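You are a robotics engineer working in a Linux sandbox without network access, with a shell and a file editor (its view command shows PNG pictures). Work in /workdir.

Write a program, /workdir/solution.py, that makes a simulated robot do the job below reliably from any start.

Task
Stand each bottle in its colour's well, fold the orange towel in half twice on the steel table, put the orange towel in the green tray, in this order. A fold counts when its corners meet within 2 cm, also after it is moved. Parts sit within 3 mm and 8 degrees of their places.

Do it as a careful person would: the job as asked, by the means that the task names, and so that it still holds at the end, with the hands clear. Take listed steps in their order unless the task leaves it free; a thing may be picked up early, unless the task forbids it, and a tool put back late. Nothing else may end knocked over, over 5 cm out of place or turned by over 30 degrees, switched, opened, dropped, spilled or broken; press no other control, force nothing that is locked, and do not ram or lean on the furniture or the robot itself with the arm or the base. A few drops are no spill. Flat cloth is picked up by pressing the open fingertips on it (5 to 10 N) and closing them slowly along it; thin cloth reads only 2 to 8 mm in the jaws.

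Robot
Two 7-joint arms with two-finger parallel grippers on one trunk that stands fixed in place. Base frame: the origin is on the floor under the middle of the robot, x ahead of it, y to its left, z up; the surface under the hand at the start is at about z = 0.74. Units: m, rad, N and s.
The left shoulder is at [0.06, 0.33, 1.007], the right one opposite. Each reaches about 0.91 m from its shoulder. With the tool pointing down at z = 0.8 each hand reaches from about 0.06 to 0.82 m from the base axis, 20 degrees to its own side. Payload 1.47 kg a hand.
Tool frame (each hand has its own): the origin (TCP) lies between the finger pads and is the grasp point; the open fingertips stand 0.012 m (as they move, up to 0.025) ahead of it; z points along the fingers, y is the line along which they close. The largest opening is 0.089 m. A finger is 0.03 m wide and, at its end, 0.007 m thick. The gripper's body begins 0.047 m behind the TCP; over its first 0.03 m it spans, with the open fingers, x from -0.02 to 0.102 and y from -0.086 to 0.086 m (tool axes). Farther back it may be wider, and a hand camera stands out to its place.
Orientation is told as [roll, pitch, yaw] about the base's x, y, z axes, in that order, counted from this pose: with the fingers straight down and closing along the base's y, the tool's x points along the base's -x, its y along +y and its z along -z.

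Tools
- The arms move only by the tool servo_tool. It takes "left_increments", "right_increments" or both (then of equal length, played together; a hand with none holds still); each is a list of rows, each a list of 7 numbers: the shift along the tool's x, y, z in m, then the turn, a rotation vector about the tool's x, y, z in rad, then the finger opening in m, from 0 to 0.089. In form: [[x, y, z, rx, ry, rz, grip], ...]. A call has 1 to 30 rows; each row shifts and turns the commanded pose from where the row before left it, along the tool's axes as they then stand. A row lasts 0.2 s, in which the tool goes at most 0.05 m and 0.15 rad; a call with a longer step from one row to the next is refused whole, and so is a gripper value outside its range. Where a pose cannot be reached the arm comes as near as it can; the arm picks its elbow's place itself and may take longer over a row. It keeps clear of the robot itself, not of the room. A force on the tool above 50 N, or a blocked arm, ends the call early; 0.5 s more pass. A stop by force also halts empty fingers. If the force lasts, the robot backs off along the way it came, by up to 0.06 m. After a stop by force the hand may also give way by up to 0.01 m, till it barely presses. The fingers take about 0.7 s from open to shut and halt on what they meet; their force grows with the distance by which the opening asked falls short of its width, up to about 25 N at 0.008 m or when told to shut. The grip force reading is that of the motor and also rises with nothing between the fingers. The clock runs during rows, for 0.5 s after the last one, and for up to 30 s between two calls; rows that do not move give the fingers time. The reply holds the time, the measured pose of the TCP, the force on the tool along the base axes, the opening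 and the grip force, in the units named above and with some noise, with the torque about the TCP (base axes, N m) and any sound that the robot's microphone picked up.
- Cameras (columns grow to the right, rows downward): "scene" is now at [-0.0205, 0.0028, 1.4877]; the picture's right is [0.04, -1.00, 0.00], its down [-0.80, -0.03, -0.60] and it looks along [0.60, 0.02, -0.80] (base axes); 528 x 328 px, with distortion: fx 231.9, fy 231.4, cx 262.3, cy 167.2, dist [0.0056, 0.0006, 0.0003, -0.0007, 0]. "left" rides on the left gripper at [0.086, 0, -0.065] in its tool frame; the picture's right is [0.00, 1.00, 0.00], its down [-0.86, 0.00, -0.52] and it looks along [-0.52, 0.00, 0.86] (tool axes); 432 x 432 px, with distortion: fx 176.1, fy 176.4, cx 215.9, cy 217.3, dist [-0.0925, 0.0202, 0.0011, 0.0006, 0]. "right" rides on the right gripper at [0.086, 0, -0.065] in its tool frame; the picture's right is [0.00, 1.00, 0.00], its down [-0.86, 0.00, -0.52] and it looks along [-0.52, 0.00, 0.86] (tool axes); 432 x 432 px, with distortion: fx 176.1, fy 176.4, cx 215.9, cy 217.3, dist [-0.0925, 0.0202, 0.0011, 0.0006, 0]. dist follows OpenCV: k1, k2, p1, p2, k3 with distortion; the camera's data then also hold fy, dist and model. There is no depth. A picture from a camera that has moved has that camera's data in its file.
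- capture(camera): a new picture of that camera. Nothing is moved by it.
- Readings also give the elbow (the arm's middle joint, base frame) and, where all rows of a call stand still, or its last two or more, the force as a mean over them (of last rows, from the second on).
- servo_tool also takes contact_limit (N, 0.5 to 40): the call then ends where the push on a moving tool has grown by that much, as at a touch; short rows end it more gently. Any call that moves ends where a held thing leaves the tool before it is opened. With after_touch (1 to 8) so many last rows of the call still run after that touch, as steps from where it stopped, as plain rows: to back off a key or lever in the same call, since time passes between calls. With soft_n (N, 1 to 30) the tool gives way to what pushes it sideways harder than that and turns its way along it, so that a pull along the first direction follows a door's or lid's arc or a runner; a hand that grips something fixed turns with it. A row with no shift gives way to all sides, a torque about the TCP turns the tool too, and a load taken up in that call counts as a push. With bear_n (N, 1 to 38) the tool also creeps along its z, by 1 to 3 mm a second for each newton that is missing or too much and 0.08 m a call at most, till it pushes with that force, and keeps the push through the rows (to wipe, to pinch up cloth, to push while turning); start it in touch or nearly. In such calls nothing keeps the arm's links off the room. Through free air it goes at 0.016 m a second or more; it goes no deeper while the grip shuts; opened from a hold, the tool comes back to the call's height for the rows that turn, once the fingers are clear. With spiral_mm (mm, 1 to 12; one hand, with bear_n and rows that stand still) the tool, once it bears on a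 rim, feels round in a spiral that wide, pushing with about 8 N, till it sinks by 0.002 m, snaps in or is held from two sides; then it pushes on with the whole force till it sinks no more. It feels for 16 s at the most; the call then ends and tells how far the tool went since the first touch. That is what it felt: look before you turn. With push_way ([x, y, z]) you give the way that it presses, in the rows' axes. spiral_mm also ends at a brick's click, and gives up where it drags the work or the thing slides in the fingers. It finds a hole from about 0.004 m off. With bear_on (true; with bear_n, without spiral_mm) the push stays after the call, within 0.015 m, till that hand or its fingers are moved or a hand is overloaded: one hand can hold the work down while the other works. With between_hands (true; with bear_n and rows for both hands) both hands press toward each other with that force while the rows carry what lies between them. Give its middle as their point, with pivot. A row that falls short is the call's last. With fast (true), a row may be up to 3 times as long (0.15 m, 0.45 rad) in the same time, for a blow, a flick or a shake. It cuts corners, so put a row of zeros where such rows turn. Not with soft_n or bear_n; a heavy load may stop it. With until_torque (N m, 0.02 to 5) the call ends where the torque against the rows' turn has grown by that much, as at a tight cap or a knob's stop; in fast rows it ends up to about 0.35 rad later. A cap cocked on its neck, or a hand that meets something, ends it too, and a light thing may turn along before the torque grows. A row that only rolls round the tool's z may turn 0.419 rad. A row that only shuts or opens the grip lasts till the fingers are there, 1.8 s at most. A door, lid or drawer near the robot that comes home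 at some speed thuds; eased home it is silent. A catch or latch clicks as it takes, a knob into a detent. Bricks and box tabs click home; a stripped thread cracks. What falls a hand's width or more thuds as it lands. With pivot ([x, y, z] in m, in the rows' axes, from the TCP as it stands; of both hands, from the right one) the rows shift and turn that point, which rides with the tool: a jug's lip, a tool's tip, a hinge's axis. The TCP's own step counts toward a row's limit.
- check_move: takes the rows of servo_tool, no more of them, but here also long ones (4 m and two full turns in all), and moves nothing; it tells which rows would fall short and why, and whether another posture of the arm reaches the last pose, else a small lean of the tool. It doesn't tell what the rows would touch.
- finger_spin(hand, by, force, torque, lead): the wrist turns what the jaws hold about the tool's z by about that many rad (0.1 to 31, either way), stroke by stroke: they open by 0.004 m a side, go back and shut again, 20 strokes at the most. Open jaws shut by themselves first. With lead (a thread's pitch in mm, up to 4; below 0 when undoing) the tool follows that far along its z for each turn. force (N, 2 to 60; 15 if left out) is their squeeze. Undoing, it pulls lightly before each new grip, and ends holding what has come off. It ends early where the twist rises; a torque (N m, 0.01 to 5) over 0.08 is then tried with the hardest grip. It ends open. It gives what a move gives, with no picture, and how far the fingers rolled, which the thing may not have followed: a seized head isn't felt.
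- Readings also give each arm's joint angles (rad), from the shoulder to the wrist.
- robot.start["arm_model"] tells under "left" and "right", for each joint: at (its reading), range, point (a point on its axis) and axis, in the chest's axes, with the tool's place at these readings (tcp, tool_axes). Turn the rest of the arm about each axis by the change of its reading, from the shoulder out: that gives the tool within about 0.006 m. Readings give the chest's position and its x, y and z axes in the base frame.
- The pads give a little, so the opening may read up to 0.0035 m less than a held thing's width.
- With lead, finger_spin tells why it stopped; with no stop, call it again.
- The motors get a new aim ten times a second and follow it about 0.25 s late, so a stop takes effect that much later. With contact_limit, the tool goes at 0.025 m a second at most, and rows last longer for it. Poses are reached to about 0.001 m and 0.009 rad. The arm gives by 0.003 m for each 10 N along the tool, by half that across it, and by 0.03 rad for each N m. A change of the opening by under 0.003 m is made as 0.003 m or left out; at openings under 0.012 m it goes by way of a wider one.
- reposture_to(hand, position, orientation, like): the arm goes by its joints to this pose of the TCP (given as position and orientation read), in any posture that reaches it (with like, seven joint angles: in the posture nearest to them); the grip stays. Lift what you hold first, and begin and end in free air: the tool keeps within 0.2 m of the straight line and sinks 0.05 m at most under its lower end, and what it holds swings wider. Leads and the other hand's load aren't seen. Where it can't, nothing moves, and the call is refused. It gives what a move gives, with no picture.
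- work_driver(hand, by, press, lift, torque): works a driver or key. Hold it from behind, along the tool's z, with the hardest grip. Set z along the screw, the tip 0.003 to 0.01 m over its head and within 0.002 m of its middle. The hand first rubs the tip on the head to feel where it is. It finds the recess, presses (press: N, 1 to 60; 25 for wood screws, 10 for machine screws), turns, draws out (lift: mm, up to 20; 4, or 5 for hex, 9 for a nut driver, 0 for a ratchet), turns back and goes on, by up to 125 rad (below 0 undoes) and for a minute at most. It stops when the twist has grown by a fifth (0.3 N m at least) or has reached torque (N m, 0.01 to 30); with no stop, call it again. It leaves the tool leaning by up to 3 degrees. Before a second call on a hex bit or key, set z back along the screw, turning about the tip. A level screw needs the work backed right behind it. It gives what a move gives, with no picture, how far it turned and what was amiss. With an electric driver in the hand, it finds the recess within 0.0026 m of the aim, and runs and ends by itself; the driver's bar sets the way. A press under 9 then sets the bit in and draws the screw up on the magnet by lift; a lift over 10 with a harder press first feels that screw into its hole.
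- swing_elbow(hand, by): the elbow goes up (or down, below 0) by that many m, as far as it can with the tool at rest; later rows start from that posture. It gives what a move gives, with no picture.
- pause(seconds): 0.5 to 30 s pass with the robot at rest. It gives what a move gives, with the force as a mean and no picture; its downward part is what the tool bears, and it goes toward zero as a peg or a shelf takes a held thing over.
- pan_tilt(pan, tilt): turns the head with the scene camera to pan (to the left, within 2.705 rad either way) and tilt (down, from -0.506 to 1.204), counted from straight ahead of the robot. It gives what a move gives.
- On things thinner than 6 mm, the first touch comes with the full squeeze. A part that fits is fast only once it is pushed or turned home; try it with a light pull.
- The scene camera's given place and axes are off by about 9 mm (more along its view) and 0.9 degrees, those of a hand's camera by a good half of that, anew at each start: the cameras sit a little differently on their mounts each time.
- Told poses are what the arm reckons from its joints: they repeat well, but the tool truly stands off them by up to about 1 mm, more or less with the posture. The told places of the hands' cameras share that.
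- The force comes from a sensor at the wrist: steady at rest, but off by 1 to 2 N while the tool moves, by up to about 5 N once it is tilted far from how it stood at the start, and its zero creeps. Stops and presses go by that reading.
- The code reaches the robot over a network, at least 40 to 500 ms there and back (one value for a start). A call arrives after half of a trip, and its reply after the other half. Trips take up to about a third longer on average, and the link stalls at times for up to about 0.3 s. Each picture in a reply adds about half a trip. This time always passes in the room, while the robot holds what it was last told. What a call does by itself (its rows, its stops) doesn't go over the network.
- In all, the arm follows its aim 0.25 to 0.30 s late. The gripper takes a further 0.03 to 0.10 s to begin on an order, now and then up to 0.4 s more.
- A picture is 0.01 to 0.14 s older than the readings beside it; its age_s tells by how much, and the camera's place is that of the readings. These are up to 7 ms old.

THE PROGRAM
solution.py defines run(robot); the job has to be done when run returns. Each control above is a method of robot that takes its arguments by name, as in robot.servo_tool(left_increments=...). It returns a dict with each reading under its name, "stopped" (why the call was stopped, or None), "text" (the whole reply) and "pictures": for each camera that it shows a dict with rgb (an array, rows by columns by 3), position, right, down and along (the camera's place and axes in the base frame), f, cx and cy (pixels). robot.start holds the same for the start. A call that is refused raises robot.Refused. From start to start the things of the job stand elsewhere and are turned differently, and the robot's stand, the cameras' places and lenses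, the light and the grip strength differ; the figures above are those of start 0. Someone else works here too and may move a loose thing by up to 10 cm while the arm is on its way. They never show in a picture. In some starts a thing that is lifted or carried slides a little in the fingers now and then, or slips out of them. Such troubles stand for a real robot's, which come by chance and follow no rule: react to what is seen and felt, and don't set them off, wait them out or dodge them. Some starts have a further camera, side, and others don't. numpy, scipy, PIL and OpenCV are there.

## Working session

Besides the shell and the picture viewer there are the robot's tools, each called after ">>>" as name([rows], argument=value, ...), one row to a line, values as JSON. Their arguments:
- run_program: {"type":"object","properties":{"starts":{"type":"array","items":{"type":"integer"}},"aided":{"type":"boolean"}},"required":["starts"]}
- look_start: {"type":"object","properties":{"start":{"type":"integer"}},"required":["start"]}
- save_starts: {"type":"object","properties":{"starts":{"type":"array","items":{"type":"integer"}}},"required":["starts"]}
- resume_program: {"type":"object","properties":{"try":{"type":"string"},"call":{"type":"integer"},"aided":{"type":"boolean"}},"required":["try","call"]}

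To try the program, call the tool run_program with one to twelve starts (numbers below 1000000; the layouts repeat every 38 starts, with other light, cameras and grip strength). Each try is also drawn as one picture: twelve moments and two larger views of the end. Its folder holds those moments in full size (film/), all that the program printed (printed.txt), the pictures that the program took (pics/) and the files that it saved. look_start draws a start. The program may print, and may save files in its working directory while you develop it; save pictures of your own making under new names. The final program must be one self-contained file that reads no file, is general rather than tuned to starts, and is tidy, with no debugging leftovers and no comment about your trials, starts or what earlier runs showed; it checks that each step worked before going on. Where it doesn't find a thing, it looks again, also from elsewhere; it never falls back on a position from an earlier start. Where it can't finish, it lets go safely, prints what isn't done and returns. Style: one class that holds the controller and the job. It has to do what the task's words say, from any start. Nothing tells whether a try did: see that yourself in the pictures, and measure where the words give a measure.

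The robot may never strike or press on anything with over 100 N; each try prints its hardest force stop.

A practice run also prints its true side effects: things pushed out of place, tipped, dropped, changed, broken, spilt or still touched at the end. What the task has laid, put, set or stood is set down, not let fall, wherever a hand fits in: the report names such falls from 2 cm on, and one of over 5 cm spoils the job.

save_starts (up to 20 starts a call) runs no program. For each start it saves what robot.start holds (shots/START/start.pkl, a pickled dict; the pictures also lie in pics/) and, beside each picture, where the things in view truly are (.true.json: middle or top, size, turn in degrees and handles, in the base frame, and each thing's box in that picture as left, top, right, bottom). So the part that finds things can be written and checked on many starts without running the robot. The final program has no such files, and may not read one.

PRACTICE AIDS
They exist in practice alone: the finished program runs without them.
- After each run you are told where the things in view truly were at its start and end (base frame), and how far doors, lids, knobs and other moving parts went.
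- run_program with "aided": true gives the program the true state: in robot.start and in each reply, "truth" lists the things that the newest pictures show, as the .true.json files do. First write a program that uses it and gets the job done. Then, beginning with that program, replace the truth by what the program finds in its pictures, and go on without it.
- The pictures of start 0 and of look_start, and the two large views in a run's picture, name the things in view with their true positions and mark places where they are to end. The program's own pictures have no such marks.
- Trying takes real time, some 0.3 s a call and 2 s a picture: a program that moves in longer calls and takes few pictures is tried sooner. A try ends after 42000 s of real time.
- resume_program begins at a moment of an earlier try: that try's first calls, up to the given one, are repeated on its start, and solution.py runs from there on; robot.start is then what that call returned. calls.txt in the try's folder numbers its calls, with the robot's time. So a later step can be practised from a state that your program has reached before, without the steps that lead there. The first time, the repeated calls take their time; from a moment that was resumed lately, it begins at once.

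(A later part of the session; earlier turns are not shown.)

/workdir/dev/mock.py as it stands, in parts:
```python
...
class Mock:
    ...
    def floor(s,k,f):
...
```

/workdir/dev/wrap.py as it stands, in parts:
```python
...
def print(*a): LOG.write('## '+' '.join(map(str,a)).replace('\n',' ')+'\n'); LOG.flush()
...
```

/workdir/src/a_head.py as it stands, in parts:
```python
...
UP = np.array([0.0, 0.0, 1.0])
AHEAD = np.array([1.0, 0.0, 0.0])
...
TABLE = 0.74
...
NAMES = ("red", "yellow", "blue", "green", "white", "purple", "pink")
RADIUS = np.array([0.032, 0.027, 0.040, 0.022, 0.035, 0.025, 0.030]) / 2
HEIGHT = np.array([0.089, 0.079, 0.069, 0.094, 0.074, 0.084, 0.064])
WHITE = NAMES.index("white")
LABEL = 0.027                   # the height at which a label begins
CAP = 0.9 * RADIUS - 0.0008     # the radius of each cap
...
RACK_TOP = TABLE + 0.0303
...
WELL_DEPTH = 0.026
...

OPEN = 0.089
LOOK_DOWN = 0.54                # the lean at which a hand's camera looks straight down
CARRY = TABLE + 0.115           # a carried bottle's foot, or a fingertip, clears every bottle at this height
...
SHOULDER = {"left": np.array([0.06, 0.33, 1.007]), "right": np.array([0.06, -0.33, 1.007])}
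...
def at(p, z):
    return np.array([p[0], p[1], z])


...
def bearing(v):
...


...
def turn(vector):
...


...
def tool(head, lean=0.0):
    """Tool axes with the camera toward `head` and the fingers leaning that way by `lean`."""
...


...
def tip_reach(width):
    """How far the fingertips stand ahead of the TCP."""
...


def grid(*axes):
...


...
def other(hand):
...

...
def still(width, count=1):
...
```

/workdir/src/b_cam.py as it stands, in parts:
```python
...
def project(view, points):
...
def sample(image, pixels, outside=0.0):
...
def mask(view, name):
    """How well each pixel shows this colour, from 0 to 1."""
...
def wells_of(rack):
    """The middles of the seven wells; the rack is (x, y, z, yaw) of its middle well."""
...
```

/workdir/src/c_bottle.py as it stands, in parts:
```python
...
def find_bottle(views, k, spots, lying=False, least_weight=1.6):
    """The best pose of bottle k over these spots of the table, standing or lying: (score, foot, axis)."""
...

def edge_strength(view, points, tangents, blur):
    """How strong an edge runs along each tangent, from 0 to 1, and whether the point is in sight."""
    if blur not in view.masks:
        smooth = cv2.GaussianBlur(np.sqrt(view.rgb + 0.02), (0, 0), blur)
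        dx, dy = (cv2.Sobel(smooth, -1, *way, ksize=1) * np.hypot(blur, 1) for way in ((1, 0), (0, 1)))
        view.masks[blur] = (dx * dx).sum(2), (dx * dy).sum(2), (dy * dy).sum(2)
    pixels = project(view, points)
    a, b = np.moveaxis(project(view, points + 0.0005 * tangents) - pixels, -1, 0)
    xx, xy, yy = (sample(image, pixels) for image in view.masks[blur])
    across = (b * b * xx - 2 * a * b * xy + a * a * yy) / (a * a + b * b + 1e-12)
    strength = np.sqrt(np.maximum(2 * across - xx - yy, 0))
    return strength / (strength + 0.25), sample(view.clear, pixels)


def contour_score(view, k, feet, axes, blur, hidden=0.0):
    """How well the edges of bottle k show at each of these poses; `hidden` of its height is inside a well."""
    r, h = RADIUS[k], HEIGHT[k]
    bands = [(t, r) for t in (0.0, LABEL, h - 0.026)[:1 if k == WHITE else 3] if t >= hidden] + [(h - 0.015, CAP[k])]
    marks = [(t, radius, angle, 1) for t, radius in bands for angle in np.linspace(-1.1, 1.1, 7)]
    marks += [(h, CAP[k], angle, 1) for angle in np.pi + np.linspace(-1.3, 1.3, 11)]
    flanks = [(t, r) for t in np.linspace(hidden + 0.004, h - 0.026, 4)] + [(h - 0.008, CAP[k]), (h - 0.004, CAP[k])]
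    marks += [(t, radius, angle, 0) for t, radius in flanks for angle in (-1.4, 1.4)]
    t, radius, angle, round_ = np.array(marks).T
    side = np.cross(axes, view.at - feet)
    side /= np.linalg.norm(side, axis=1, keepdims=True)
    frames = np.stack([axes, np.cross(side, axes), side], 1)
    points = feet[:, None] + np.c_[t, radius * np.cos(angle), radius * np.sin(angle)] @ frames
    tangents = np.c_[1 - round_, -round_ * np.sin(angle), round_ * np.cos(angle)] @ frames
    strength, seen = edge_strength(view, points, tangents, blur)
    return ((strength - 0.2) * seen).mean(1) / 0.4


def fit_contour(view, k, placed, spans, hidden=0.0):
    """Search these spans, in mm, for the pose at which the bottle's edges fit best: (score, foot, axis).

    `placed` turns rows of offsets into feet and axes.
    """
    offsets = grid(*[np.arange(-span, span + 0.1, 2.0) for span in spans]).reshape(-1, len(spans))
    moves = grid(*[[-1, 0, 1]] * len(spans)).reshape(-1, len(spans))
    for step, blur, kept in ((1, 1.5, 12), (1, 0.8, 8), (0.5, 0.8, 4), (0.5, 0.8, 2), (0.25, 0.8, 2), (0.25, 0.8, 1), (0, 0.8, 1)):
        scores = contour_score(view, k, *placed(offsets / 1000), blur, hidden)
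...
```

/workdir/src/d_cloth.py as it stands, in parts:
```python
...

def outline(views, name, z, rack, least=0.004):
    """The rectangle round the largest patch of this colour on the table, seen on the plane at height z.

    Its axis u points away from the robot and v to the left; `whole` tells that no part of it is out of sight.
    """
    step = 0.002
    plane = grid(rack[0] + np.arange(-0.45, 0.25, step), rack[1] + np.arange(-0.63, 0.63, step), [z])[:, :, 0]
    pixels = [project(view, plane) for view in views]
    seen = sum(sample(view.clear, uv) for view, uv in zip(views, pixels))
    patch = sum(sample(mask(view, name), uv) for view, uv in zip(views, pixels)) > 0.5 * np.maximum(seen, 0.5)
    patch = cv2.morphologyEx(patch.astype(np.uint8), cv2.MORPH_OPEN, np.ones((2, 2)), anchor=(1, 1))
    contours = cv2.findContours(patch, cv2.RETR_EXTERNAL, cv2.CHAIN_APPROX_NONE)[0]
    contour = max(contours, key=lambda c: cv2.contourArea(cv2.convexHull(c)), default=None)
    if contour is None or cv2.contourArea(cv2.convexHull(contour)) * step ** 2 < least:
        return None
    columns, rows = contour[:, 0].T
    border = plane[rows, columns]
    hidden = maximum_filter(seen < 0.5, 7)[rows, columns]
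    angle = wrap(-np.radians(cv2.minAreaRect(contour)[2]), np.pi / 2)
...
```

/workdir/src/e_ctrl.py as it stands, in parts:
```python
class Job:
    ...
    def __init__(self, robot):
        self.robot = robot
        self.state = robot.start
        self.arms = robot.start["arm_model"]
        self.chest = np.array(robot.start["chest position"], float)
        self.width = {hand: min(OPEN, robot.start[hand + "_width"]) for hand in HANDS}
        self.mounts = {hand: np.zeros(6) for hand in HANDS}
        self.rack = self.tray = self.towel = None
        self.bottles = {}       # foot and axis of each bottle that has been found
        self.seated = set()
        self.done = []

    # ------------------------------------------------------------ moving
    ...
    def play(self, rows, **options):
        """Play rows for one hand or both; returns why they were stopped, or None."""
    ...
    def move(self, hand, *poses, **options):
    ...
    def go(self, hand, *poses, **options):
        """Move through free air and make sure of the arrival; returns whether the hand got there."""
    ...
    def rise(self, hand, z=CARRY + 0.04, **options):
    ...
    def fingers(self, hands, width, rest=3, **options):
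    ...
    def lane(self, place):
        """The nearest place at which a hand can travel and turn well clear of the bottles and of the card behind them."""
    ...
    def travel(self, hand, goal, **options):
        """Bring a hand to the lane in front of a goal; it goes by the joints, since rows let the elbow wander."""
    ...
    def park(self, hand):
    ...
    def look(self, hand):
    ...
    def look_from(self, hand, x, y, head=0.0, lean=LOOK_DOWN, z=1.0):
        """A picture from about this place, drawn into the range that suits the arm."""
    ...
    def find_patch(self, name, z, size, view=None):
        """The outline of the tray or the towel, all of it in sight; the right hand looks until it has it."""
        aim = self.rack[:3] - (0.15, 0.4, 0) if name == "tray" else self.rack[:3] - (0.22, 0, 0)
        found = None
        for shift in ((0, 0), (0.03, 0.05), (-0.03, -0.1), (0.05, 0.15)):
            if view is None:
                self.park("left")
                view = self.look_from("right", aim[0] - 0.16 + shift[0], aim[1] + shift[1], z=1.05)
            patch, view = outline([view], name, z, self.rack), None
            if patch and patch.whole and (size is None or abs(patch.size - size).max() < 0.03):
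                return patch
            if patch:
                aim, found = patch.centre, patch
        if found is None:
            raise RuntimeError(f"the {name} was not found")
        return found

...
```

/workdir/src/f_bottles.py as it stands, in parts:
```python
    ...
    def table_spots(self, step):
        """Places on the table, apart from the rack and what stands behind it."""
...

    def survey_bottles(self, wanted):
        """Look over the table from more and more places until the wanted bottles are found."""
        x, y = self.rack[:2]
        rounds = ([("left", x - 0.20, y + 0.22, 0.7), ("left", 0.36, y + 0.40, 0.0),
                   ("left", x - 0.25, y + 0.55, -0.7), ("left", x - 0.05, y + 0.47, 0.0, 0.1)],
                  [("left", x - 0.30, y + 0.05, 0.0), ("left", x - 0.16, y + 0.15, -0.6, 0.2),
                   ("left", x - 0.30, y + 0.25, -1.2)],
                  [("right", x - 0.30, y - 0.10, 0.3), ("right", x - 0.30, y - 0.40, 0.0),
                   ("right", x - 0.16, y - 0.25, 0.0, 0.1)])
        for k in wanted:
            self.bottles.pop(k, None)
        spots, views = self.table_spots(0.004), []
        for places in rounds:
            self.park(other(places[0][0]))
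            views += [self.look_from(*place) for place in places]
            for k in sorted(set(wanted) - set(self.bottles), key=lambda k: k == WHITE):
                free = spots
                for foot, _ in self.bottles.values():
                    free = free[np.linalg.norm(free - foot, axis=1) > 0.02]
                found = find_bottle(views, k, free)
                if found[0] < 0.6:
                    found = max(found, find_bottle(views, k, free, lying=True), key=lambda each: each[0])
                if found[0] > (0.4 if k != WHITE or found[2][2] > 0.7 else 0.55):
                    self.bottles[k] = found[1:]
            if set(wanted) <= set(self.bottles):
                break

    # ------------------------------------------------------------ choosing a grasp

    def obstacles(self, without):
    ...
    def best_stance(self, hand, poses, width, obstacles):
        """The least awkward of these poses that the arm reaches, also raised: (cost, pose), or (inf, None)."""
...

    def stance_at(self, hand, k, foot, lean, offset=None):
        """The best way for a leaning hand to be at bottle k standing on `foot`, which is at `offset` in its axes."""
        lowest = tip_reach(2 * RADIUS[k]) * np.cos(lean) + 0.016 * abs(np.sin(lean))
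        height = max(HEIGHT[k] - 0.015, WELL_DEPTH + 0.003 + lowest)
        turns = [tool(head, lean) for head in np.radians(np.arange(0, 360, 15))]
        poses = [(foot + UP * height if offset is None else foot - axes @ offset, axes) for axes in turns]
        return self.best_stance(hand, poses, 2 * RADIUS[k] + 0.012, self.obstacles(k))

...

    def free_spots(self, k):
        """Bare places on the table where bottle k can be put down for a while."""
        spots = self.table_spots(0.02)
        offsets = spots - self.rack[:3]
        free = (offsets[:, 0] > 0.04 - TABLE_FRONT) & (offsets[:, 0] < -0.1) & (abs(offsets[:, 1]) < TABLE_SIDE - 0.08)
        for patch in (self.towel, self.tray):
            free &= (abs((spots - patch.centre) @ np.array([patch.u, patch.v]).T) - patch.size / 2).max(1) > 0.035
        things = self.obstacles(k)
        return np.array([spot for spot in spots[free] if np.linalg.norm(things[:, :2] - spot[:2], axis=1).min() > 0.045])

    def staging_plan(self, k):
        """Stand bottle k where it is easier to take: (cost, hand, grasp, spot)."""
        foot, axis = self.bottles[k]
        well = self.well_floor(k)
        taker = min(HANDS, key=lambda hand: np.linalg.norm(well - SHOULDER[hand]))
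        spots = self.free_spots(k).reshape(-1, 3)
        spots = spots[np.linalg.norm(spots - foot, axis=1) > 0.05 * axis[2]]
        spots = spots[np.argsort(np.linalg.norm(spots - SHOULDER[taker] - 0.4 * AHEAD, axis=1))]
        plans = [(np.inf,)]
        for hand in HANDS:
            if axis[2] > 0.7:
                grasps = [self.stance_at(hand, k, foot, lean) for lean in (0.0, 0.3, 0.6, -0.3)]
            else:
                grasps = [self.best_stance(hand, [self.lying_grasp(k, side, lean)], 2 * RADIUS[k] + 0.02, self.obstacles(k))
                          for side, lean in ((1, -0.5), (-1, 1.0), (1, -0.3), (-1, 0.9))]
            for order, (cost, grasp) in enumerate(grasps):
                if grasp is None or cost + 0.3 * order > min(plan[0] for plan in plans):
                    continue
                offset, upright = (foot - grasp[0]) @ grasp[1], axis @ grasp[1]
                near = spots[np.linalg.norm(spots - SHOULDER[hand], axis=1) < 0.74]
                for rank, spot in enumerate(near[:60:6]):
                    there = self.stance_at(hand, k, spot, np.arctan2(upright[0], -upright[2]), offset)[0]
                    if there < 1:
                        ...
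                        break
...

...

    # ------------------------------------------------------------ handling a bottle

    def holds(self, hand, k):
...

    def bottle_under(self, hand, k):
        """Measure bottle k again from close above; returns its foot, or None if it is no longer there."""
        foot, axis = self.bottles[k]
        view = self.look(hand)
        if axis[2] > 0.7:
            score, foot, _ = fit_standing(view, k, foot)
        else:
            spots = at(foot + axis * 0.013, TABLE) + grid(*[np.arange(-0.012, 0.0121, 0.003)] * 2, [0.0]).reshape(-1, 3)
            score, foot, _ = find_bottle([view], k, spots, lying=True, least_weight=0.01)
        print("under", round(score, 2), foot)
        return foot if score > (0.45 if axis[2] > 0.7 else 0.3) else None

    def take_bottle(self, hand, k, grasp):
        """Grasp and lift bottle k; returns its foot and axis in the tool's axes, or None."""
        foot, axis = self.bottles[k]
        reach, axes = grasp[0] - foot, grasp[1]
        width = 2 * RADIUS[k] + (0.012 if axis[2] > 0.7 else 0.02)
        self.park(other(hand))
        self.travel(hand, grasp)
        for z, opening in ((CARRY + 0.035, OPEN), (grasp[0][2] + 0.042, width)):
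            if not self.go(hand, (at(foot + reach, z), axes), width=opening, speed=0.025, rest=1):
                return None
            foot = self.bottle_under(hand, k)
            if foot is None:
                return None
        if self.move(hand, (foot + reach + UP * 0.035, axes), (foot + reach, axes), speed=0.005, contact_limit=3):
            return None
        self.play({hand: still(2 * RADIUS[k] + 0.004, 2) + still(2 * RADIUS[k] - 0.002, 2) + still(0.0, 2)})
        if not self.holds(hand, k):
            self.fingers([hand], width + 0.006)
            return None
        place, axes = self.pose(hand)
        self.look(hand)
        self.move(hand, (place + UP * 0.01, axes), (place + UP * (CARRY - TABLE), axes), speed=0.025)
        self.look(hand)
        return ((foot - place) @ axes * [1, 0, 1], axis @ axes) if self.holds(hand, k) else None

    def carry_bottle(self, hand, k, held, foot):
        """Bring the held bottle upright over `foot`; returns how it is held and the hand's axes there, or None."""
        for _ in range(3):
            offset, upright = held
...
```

```bash
cd /workdir && cp -r src src_020 && python3 - <<'E'
import re
def sub(f,a,b,n=1):
    s=open(f).read(); assert s.count(a)>=1,(f,a); open(f,'w').write(s.replace(a,b) if n==0 else s.replace(a,b,n))
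def cut(f,start,end,new):
    s=open(f).read(); i=s.index(start); j=s.index(end,i) if end else len(s); open(f,'w').write(s[:i]+new+s[j:])

# ---- bottle vision
f='src/c_bottle.py'
cut(f,'\ndef edge_strength',None,'''def edge_strength(view, points, tangents, blur):
    """How strong an edge runs along each tangent, from 0 to 1, and whether the point is in sight."""
    if blur not in view.masks:
        smooth = cv2.GaussianBlur(np.sqrt(view.rgb + 0.02), (0, 0), blur)
        dx, dy = (cv2.Sobel(smooth, -1, *way, ksize=1) * np.hypot(blur, 1) for way in ((1, 0), (0, 1)))
        view.masks[blur] = (dx * dx).sum(2), (dx * dy).sum(2), (dy * dy).sum(2)
    pixels = project(view, points)
    a, b = np.moveaxis(project(view, points + 0.0005 * tangents) - pixels, -1, 0)
    xx, xy, yy = (sample(image, pixels) for image in view.masks[blur])
    across = (b * b * xx - 2 * a * b * xy + a * a * yy) / (a * a + b * b + 1e-12)
    strength = np.sqrt(np.maximum(2 * across - xx - yy, 0))
    return strength / (strength + 0.25), sample(view.clear, pixels)


def facing(view, feet):
    """For each standing bottle three rows: up, level toward the camera, and to the side."""
    side = np.cross(UP, view.at - feet)
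    side /= np.linalg.norm(side, axis=1, keepdims=True)
    return np.stack([UP + 0 * side, np.cross(side, UP), side], 1)


def contour_score(view, k, feet, blur):
    """How well the edges of bottle k show if it stands on each of these feet; about 1 at best."""
    r, h = RADIUS[k], HEIGHT[k]
    bands = [(t, r) for t in (0.0, LABEL, h - 0.026)[:1 if k == WHITE else 3]] + [(h - 0.015, CAP[k])]
    marks = [(t, radius, angle, 1) for t, radius in bands for angle in np.linspace(-1.1, 1.1, 7)]
    marks += [(h, CAP[k], angle, 1) for angle in np.pi + np.linspace(-1.3, 1.3, 11)]
    flanks = [(t, r) for t in np.linspace(0.004, h - 0.026, 4)] + [(h - 0.008, CAP[k]), (h - 0.004, CAP[k])]
    marks += [(t, radius, angle, 0) for t, radius in flanks for angle in (-1.4, 1.4)]
    t, radius, angle, curved = np.array(marks).T
    frames = facing(view, feet)
    points = feet[:, None] + np.c_[t, radius * np.cos(angle), radius * np.sin(angle)] @ frames
    tangents = np.c_[1 - curved, -curved * np.sin(angle), curved * np.cos(angle)] @ frames
    strength, seen = edge_strength(view, points, tangents, blur)
    return ((strength - 0.2) * seen).mean(1) / 0.4


def fit_standing(view, k, foot):
    """The place near `foot` at which the edges of standing bottle k fit best: (score, foot)."""
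    feet = foot + grid(*[np.arange(-0.012, 0.0121, 0.002)] * 2, [0.0]).reshape(-1, 3)
    moves = grid([-1, 0, 1], [-1, 0, 1], [0]).reshape(-1, 3) / 1000
    for step, blur, kept in ((1, 1.5, 12), (1, 0.8, 8), (0.5, 0.8, 4), (0.5, 0.8, 2), (0.25, 0.8, 2), (0.25, 0.8, 1)):
        feet = feet[np.argsort(-contour_score(view, k, feet, blur))[:kept]]
        feet = np.unique((feet[:, None] + moves * step).reshape(-1, 3).round(6), axis=0)
    scores = contour_score(view, k, feet, 0.8)
    return scores.max(), feet[scores.argmax()]


def seated_score(view, k, floor):
    """How well the label and the cap of bottle k show where they are if it stands on the floor of its well."""
    frame, h = facing(view, floor[None])[0], HEIGHT[k]

    def seen(name, heights, radius):
        points = [[t, radius * np.cos(angle), radius * np.sin(angle)] for t in heights for angle in (-0.6, 0, 0.6)]
        return sample(mask(view, name), project(view, floor + np.array(points) @ frame)).mean()

    cap = max(seen("dark", [h - 0.009, h - 0.004], CAP[k]), seen("dark", [h], 0.3 * CAP[k]))
    return min(seen("white", np.linspace(LABEL + 0.004, h - 0.029, 3), RADIUS[k]), cap)

''')

# ---- tray outline seen past the hanging towel
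f='src/d_cloth.py'
sub(f,'def outline(views, name','def outline(view, name')
sub(f,'''    pixels = [project(view, plane) for view in views]
    seen = sum(sample(view.clear, uv) for view, uv in zip(views, pixels))
    patch = sum(sample(mask(view, name), uv) for view, uv in zip(views, pixels)) > 0.5 * np.maximum(seen, 0.5)
''','''    pixels = project(view, plane)
    seen = sample(view.clear - (name != "towel") * mask(view, "towel"), pixels)
    patch = sample(mask(view, name), pixels) > 0.5 * np.maximum(seen, 0.5)
''')
sub('src/e_ctrl.py','outline([view], name','outline(view, name')
sub('src/e_ctrl.py','''        self.done = []
''','''        self.undone = ["standing the bottles in their wells", "folding the towel", "putting the towel in the tray"]
''')
sub('src/g_towel.py','outline([view],','outline(view,',0)
sub('src/a_head.py','''OPEN = 0.089
''','''# How a hand can hold a standing bottle: its lean, and how far the TCP is below the bottle's top.
GRIPS = ((0.0, 0.015), (0.25, 0.015), (0.45, 0.015), (0.6, 0.015), (0.25, 0.006), (0.45, 0.006), (0.6, 0.006))
OPEN = 0.089
''')

f='src/f_bottles.py'
cut(f,'    def survey_bottles','    # ------------------------------------------------------------ choosing','''    def survey_bottles(self, thorough=False):
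        """Look from more and more places until all bottles outside the wells are found; if thorough, from all."""
        x, y = self.rack[:2]
        rounds = ([("left", x - 0.20, y + 0.22, 0.7), ("left", 0.36, y + 0.40, 0.0),
                   ("left", x - 0.25, y + 0.55, -0.7), ("left", x - 0.05, y + 0.47, 0.0, 0.1)],
                  [("left", x - 0.30, y + 0.05, 0.0), ("left", x - 0.16, y + 0.15, -0.6, 0.2),
                   ("left", x - 0.30, y + 0.25, -1.2)],
                  [("right", x - 0.30, y - 0.10, 0.3), ("right", x - 0.30, y - 0.40, 0.0),
                   ("right", x - 0.16, y - 0.25, 0.0, 0.1)])
        self.bottles = {k: self.bottles[k] for k in self.seated}
        spots, views = self.table_spots(0.004), []
        for places in rounds:
            self.park(other(places[0][0]))
            views += [self.look_from(*place) for place in places]
            if places is rounds[-1]:
                top = grid(np.arange(-0.032, 0.033, 0.004), np.arange(-0.2, 0.2, 0.004), [0.0]).reshape(-1, 3)
                spots = np.vstack([spots, self.rack[:3] + top])
            elif thorough:
                continue
            for k in sorted(set(range(7)) - set(self.bottles), key=lambda k: k == WHITE):
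                free = spots
                for foot, _ in self.bottles.values():
                    free = free[np.hypot(*(free - foot).T[:2]) > 0.02]
                found = find_bottle(views, k, free)
                if found[0] < 0.6:
                    found = max(found, find_bottle(views, k, free, lying=True), key=lambda each: each[0])
                if found[0] > (0.4 if k != WHITE or found[2][2] > 0.7 else 0.55):
                    self.bottles[k] = found[1:]
            if len(self.bottles) == 7:
                break

    def empty_wells(self):
        """The wells in which no bottle is seen to stand, from any of three sides."""
        empty = set(range(7))
        self.park("left")
        for side in (0.0, -0.12, 0.12):
            view = self.look_from("right", self.rack[0] - 0.3, self.rack[1] + side, lean=LOOK_DOWN + 0.2, z=0.96)
            print("seated", [round(seated_score(view, k, self.well_floor(k)), 2) for k in range(7)])
            empty = {k for k in empty if k not in self.seated or seated_score(view, k, self.well_floor(k)) < 0.2}
            if not empty & self.seated:
                break
        return empty

''')
cut(f,'    def stance_at','    def free_spots','''    def stance_at(self, hand, k, foot, lean, depth=0.015, offset=None):
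        """The best way for a leaning hand to be at bottle k standing on `foot`.

        The TCP is `depth` below the bottle's top, or the bottle is in the hand with its foot at `offset`.
        """
        lowest = tip_reach(2 * RADIUS[k]) * np.cos(lean) + 0.016 * abs(np.sin(lean))
        height = max(HEIGHT[k] - depth, WELL_DEPTH + 0.003 + lowest)
        turns = [tool(head, lean) for head in np.radians(np.arange(0, 360, 15))]
        poses = [(foot + UP * height if offset is None else foot - axes @ offset, axes) for axes in turns]
        return self.best_stance(hand, poses, 2 * RADIUS[k] + 0.012, self.obstacles(k))

    def well_floor(self, k):
        return wells_of(self.rack)[k] - UP * WELL_DEPTH

    def ways_into_well(self, k):
        """Each hand and grip that can stand bottle k in its well, the best first: (cost, hand, grip)."""
        ways = [(self.stance_at(hand, k, self.well_floor(k), *grip)[0] + 1.2 * grip[0] + 0.8 * (grip[1] < 0.01), hand, grip)
                for hand in HANDS for grip in GRIPS]
        return sorted(way for way in ways if way[0] < np.inf)

    def direct_plan(self, k, foot, ways):
        """One hand takes bottle k from `foot` to its well: (cost, hand, grasp, None)."""
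        best = (np.inf,)
        for at_well, hand, grip in ways:
            if at_well < best[0]:
                cost, grasp = self.stance_at(hand, k, foot, *grip)
                if cost + at_well < best[0]:
                    best = cost + at_well, hand, grasp, None
        return best

    def shuts_out_neighbour(self, k):
        """Whether bottle k, once in its well, would leave no room to bring in a shorter neighbour."""
        before = self.bottles[k]
        self.bottles[k] = self.well_floor(k), UP
        shut = any(not self.ways_into_well(j) for j in {k - 1, k + 1} & set(range(7)) - self.seated if HEIGHT[j] < HEIGHT[k])
        self.bottles[k] = before
        return shut

''')
cut(f,'    def staging_plan','    # ------------------------------------------------------------ handling','''    def staging_plan(self, k, ways):
        """Stand bottle k where it is easier to take to its well: (cost, hand, grasp, spot)."""
        foot, axis = self.bottles[k]
        handy = SHOULDER[ways[0][1]] + 0.4 * AHEAD
        spots = self.free_spots(k).reshape(-1, 3)
        spots = spots[np.linalg.norm(spots - foot, axis=1) > 0.05 * axis[2]]
        spots = spots[np.argsort(np.linalg.norm(spots - handy, axis=1))]
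        best = (np.inf,)
        for hand in HANDS:
            if axis[2] > 0.7:
                grasps = [self.stance_at(hand, k, foot, lean) for lean in (0.0, 0.3, 0.6, -0.3)]
            else:
                grasps = [self.best_stance(hand, self.lying_grasps(k, side, lean), 2 * RADIUS[k] + 0.016, self.obstacles(k))
                          for side, lean in ((1, -0.5), (-1, 1.0), (1, -0.3), (-1, 0.9))]
            near = spots[np.linalg.norm(spots - SHOULDER[hand], axis=1) < 0.74]
            for order, (cost, grasp) in enumerate(grasps):
                if cost + 0.3 * order >= best[0]:
                    continue
                offset, upright = (foot - grasp[0]) @ grasp[1], axis @ grasp[1]
                for spot in near[:90:6]:
                    there = self.stance_at(hand, k, spot, np.arctan2(upright[0], -upright[2]), offset=offset)[0]
                    if there < 1 and self.direct_plan(k, spot, ways)[0] < np.inf:
                        total = cost + there + 0.3 * order + np.linalg.norm(spot - handy)
                        best = min(best, (total, hand, grasp, spot), key=lambda plan: plan[0])
                        break
        return best

    def lying_grasps(self, k, side, lean):
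        """Grasps across lying bottle k, with the camera toward its cap (side 1) or toward its foot (side -1)."""
        foot, axis = self.bottles[k]
        lowest = tip_reach(2 * RADIUS[k]) * np.cos(lean) + 0.0165 * abs(np.sin(lean))
        height = foot[2] - RADIUS[k] + lowest + 0.004
        return [(at(foot + axis * (HEIGHT[k] - depth), height), tool(bearing(side * axis), lean)) for depth in (0.022, 0.03)]

    def next_plan(self, tries):
        """Short bottles go first, as their neighbours in the rack would be in the way later: (k, plan)."""
        best = np.inf, None, None
        for rank, k in enumerate(sorted(set(self.bottles) - self.seated, key=lambda k: HEIGHT[k])):
            extra = 0.7 * rank + 0.5 * max(tries[k] - 2, 0)
            ways = self.ways_into_well(k) if tries[k] < 8 and extra < best[0] else []
            if not ways:
                continue
            plan = self.direct_plan(k, self.bottles[k][0], ways) if self.bottles[k][1][2] > 0.7 else (np.inf,)
            cost = plan[0] - ways[0][0]
            if cost > 1.5:
                staging = self.staging_plan(k, ways)
                if staging[0] + 1.0 + tries[k] < cost or cost == np.inf:
                    plan, cost = staging, staging[0]
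            if cost + extra < best[0]:
                best = min(best, (cost + extra + 20 * self.shuts_out_neighbour(k), k, plan), key=lambda each: each[0])
        return best[1:]

''')
cut(f,'    def bottle_under',None,'''    def bottle_under(self, hand, k):
        """Measure bottle k again from close above; returns whether it is still there."""
        foot, axis = self.bottles[k]
        view = self.look(hand)
        if axis[2] > 0.7:
            score, foot = fit_standing(view, k, foot)
        else:
            spots = foot + axis * 0.013 + grid(*[np.arange(-0.012, 0.0121, 0.003)] * 2, [-RADIUS[k]]).reshape(-1, 3)
            if k == WHITE:
                spots = spots + axis * (HEIGHT[k] - 0.019)
            score, foot, axis = find_bottle([view], k, spots, lying=True, least_weight=0.01)
        print("under", round(score, 2), foot, axis)
        if score < 0.45 or axis @ self.bottles[k][1] < 0.95:
            return False
        self.bottles[k] = foot, axis
        return True

    def take_bottle(self, hand, k, grasp):
        """Grasp and lift bottle k; returns its foot and axis in the tool's axes, or None."""
        foot, axis = self.bottles[k]
        standing = axis[2] > 0.7
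        width = 2 * RADIUS[k] + (0.012 if standing else 0.016)

        def pose(z=None):
            """The grasp, moved along with the latest measure of the bottle."""
            shift = turn(UP * (bearing(self.bottles[k][1]) - bearing(axis)))
            place = self.bottles[k][0] + shift @ (grasp[0] - foot)
            return place if z is None else at(place, z), shift @ grasp[1]

        self.park(other(hand))
        self.travel(hand, grasp)
        for z, opening in ((CARRY + 0.035, OPEN), (grasp[0][2] + 0.042, width))[:1 + standing]:
            if not (self.go(hand, pose(z), width=opening, speed=0.025, rest=1) and self.bottle_under(hand, k)):
                return None
        if not standing and not self.go(hand, pose(grasp[0][2] + 0.06), width=width, speed=0.025):
            return None
        if self.move(hand, pose(grasp[0][2] + 0.035), pose(), speed=0.005, contact_limit=3):
            return None
        self.play({hand: still(2 * RADIUS[k] + 0.004, 2) + still(2 * RADIUS[k] - 0.002, 2) + still(0.0, 2)})
        if not self.holds(hand, k):
            self.fingers([hand], width + 0.006)
            return None
        (foot, axis), (place, axes) = self.bottles[k], self.pose(hand)
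        self.move(hand, (place + UP * 0.01, axes), (place + UP * (CARRY - TABLE), axes), speed=0.025)
        return ((foot - place) @ axes * [1, 0, 1], axis @ axes) if self.holds(hand, k) else None

    def carry_bottle(self, hand, k, held, foot):
        """Bring the held bottle upright over `foot`; returns the hand's axes there, or None."""
        offset, upright = held
        pose = self.stance_at(hand, k, foot, np.arctan2(upright[0], -upright[2]), offset=offset)[1]
        if pose is None:
            return None
        goal = pose[0] + UP * (CARRY + 0.01 - foot[2]), pose[1]
        place, axes = self.pose(hand)
        self.move(hand, (self.lane(place), axes), (self.lane(goal[0]), goal[1]), speed=0.025, spin=0.12)
        if self.holds(hand, k):
            self.travel(hand, goal)
        return goal[1] if self.holds(hand, k) and self.go(hand, goal, speed=0.025) and self.holds(hand, k) else None

    def let_go_bottle(self, hand, k):
        self.play({hand: still(2 * RADIUS[k] + 0.002, 2) + still(2 * RADIUS[k] + 0.012, 2)})
        place, axes = self.pose(hand)
        self.move(hand, (place + UP * 0.045, axes), (at(place, CARRY + 0.05), axes), speed=0.02)

    def stand_bottle(self, hand, k, held, spot):
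        """Set the held bottle down on the table."""
        axes = self.carry_bottle(hand, k, held, spot)
        if axes is None:
            return False
        place = spot - axes @ held[0]
        self.move(hand, (place + UP * 0.035, axes), speed=0.025)
        self.move(hand, (place - UP * 0.015, axes), speed=0.003, contact_limit=2.5)
        if not self.holds(hand, k):
            return False
        self.let_go_bottle(hand, k)
        self.bottles[k] = spot, UP
        return True

    def seat_bottle(self, hand, k, held):
        """Lower the held bottle into its well, feeling for the well if it meets the rim."""
        axes = self.carry_bottle(hand, k, held, self.well_floor(k))
        if axes is None:
            return False
        well, down = wells_of(self.rack)[k], (-UP @ axes).tolist()

        def sunk():
            place, turned = self.pose(hand)
            return RACK_TOP - (place + turned @ held[0])[2]

        self.move(hand, (well + UP * 0.03 - axes @ held[0], axes), speed=0.02, rest=1)
        self.move(hand, (well - UP * (WELL_DEPTH + 0.008) - axes @ held[0], axes), speed=0.004, contact_limit=3)
        if self.holds(hand, k) and sunk() < 0.006:
            self.fingers([hand], 0.0, bear_n=6, spiral_mm=5, push_way=down)
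        if self.holds(hand, k):
            self.fingers([hand], 0.0, rest=5, bear_n=6, push_way=down)
        print("sunk", sunk())
        if not self.holds(hand, k) or sunk() < 0.014:
            return False
        self.let_go_bottle(hand, k)
        self.bottles[k] = self.well_floor(k), UP
        self.seated.add(k)
        return True

    def put_aside(self, hand, k, held):
        """Stand a bottle that is still in the hand on a free spot; returns whether it stands there."""
        self.rise(hand, CARRY + 0.07, speed=0.025)
        spots = self.free_spots(k).reshape(-1, 3)
        for spot in spots[np.argsort(np.linalg.norm(spots - SHOULDER[hand] - 0.42 * AHEAD, axis=1))][:60:4]:
            if not self.holds(hand, k):
                return False
            if self.stand_bottle(hand, k, held, spot):
                return True
        raise RuntimeError(f"there is no room to put the {NAMES[k]} bottle down")

    def move_bottle(self, k, hand, grasp, spot):
        """Take bottle k to its well, or to `spot`; returns whether it is known where the bottle is afterwards."""
        print(NAMES[k], hand, spot, grasp[0], self.bottles[k])
        held = self.take_bottle(hand, k, grasp)
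        if held is None:
            return False
        placed = self.seat_bottle(hand, k, held) if spot is None else self.stand_bottle(hand, k, held, spot)
        return placed or (self.holds(hand, k) and self.put_aside(hand, k, held))

    def rack_the_bottles(self):
        tries = [0] * 7
        for attempt in range(3):
            self.survey_bottles(thorough=attempt > 0)
            k, plan = self.next_plan(tries)
            while plan:
                tries[k] += 1
                if not self.move_bottle(k, *plan[1:]):
                    self.park(plan[1])
                    self.seated -= self.empty_wells() if False else set()
                    self.survey_bottles(thorough=tries[k] > 2)
                k, plan = self.next_plan(tries)
            empty = self.empty_wells()
            if not empty:
                return
            self.seated -= empty
        raise RuntimeError("these bottles are not in their wells: " + ", ".join(NAMES[k] for k in sorted(empty)))

''')
sub(f,'''                    self.seated -= self.empty_wells() if False else set()
''','')
E
```

```text
(no output)
```

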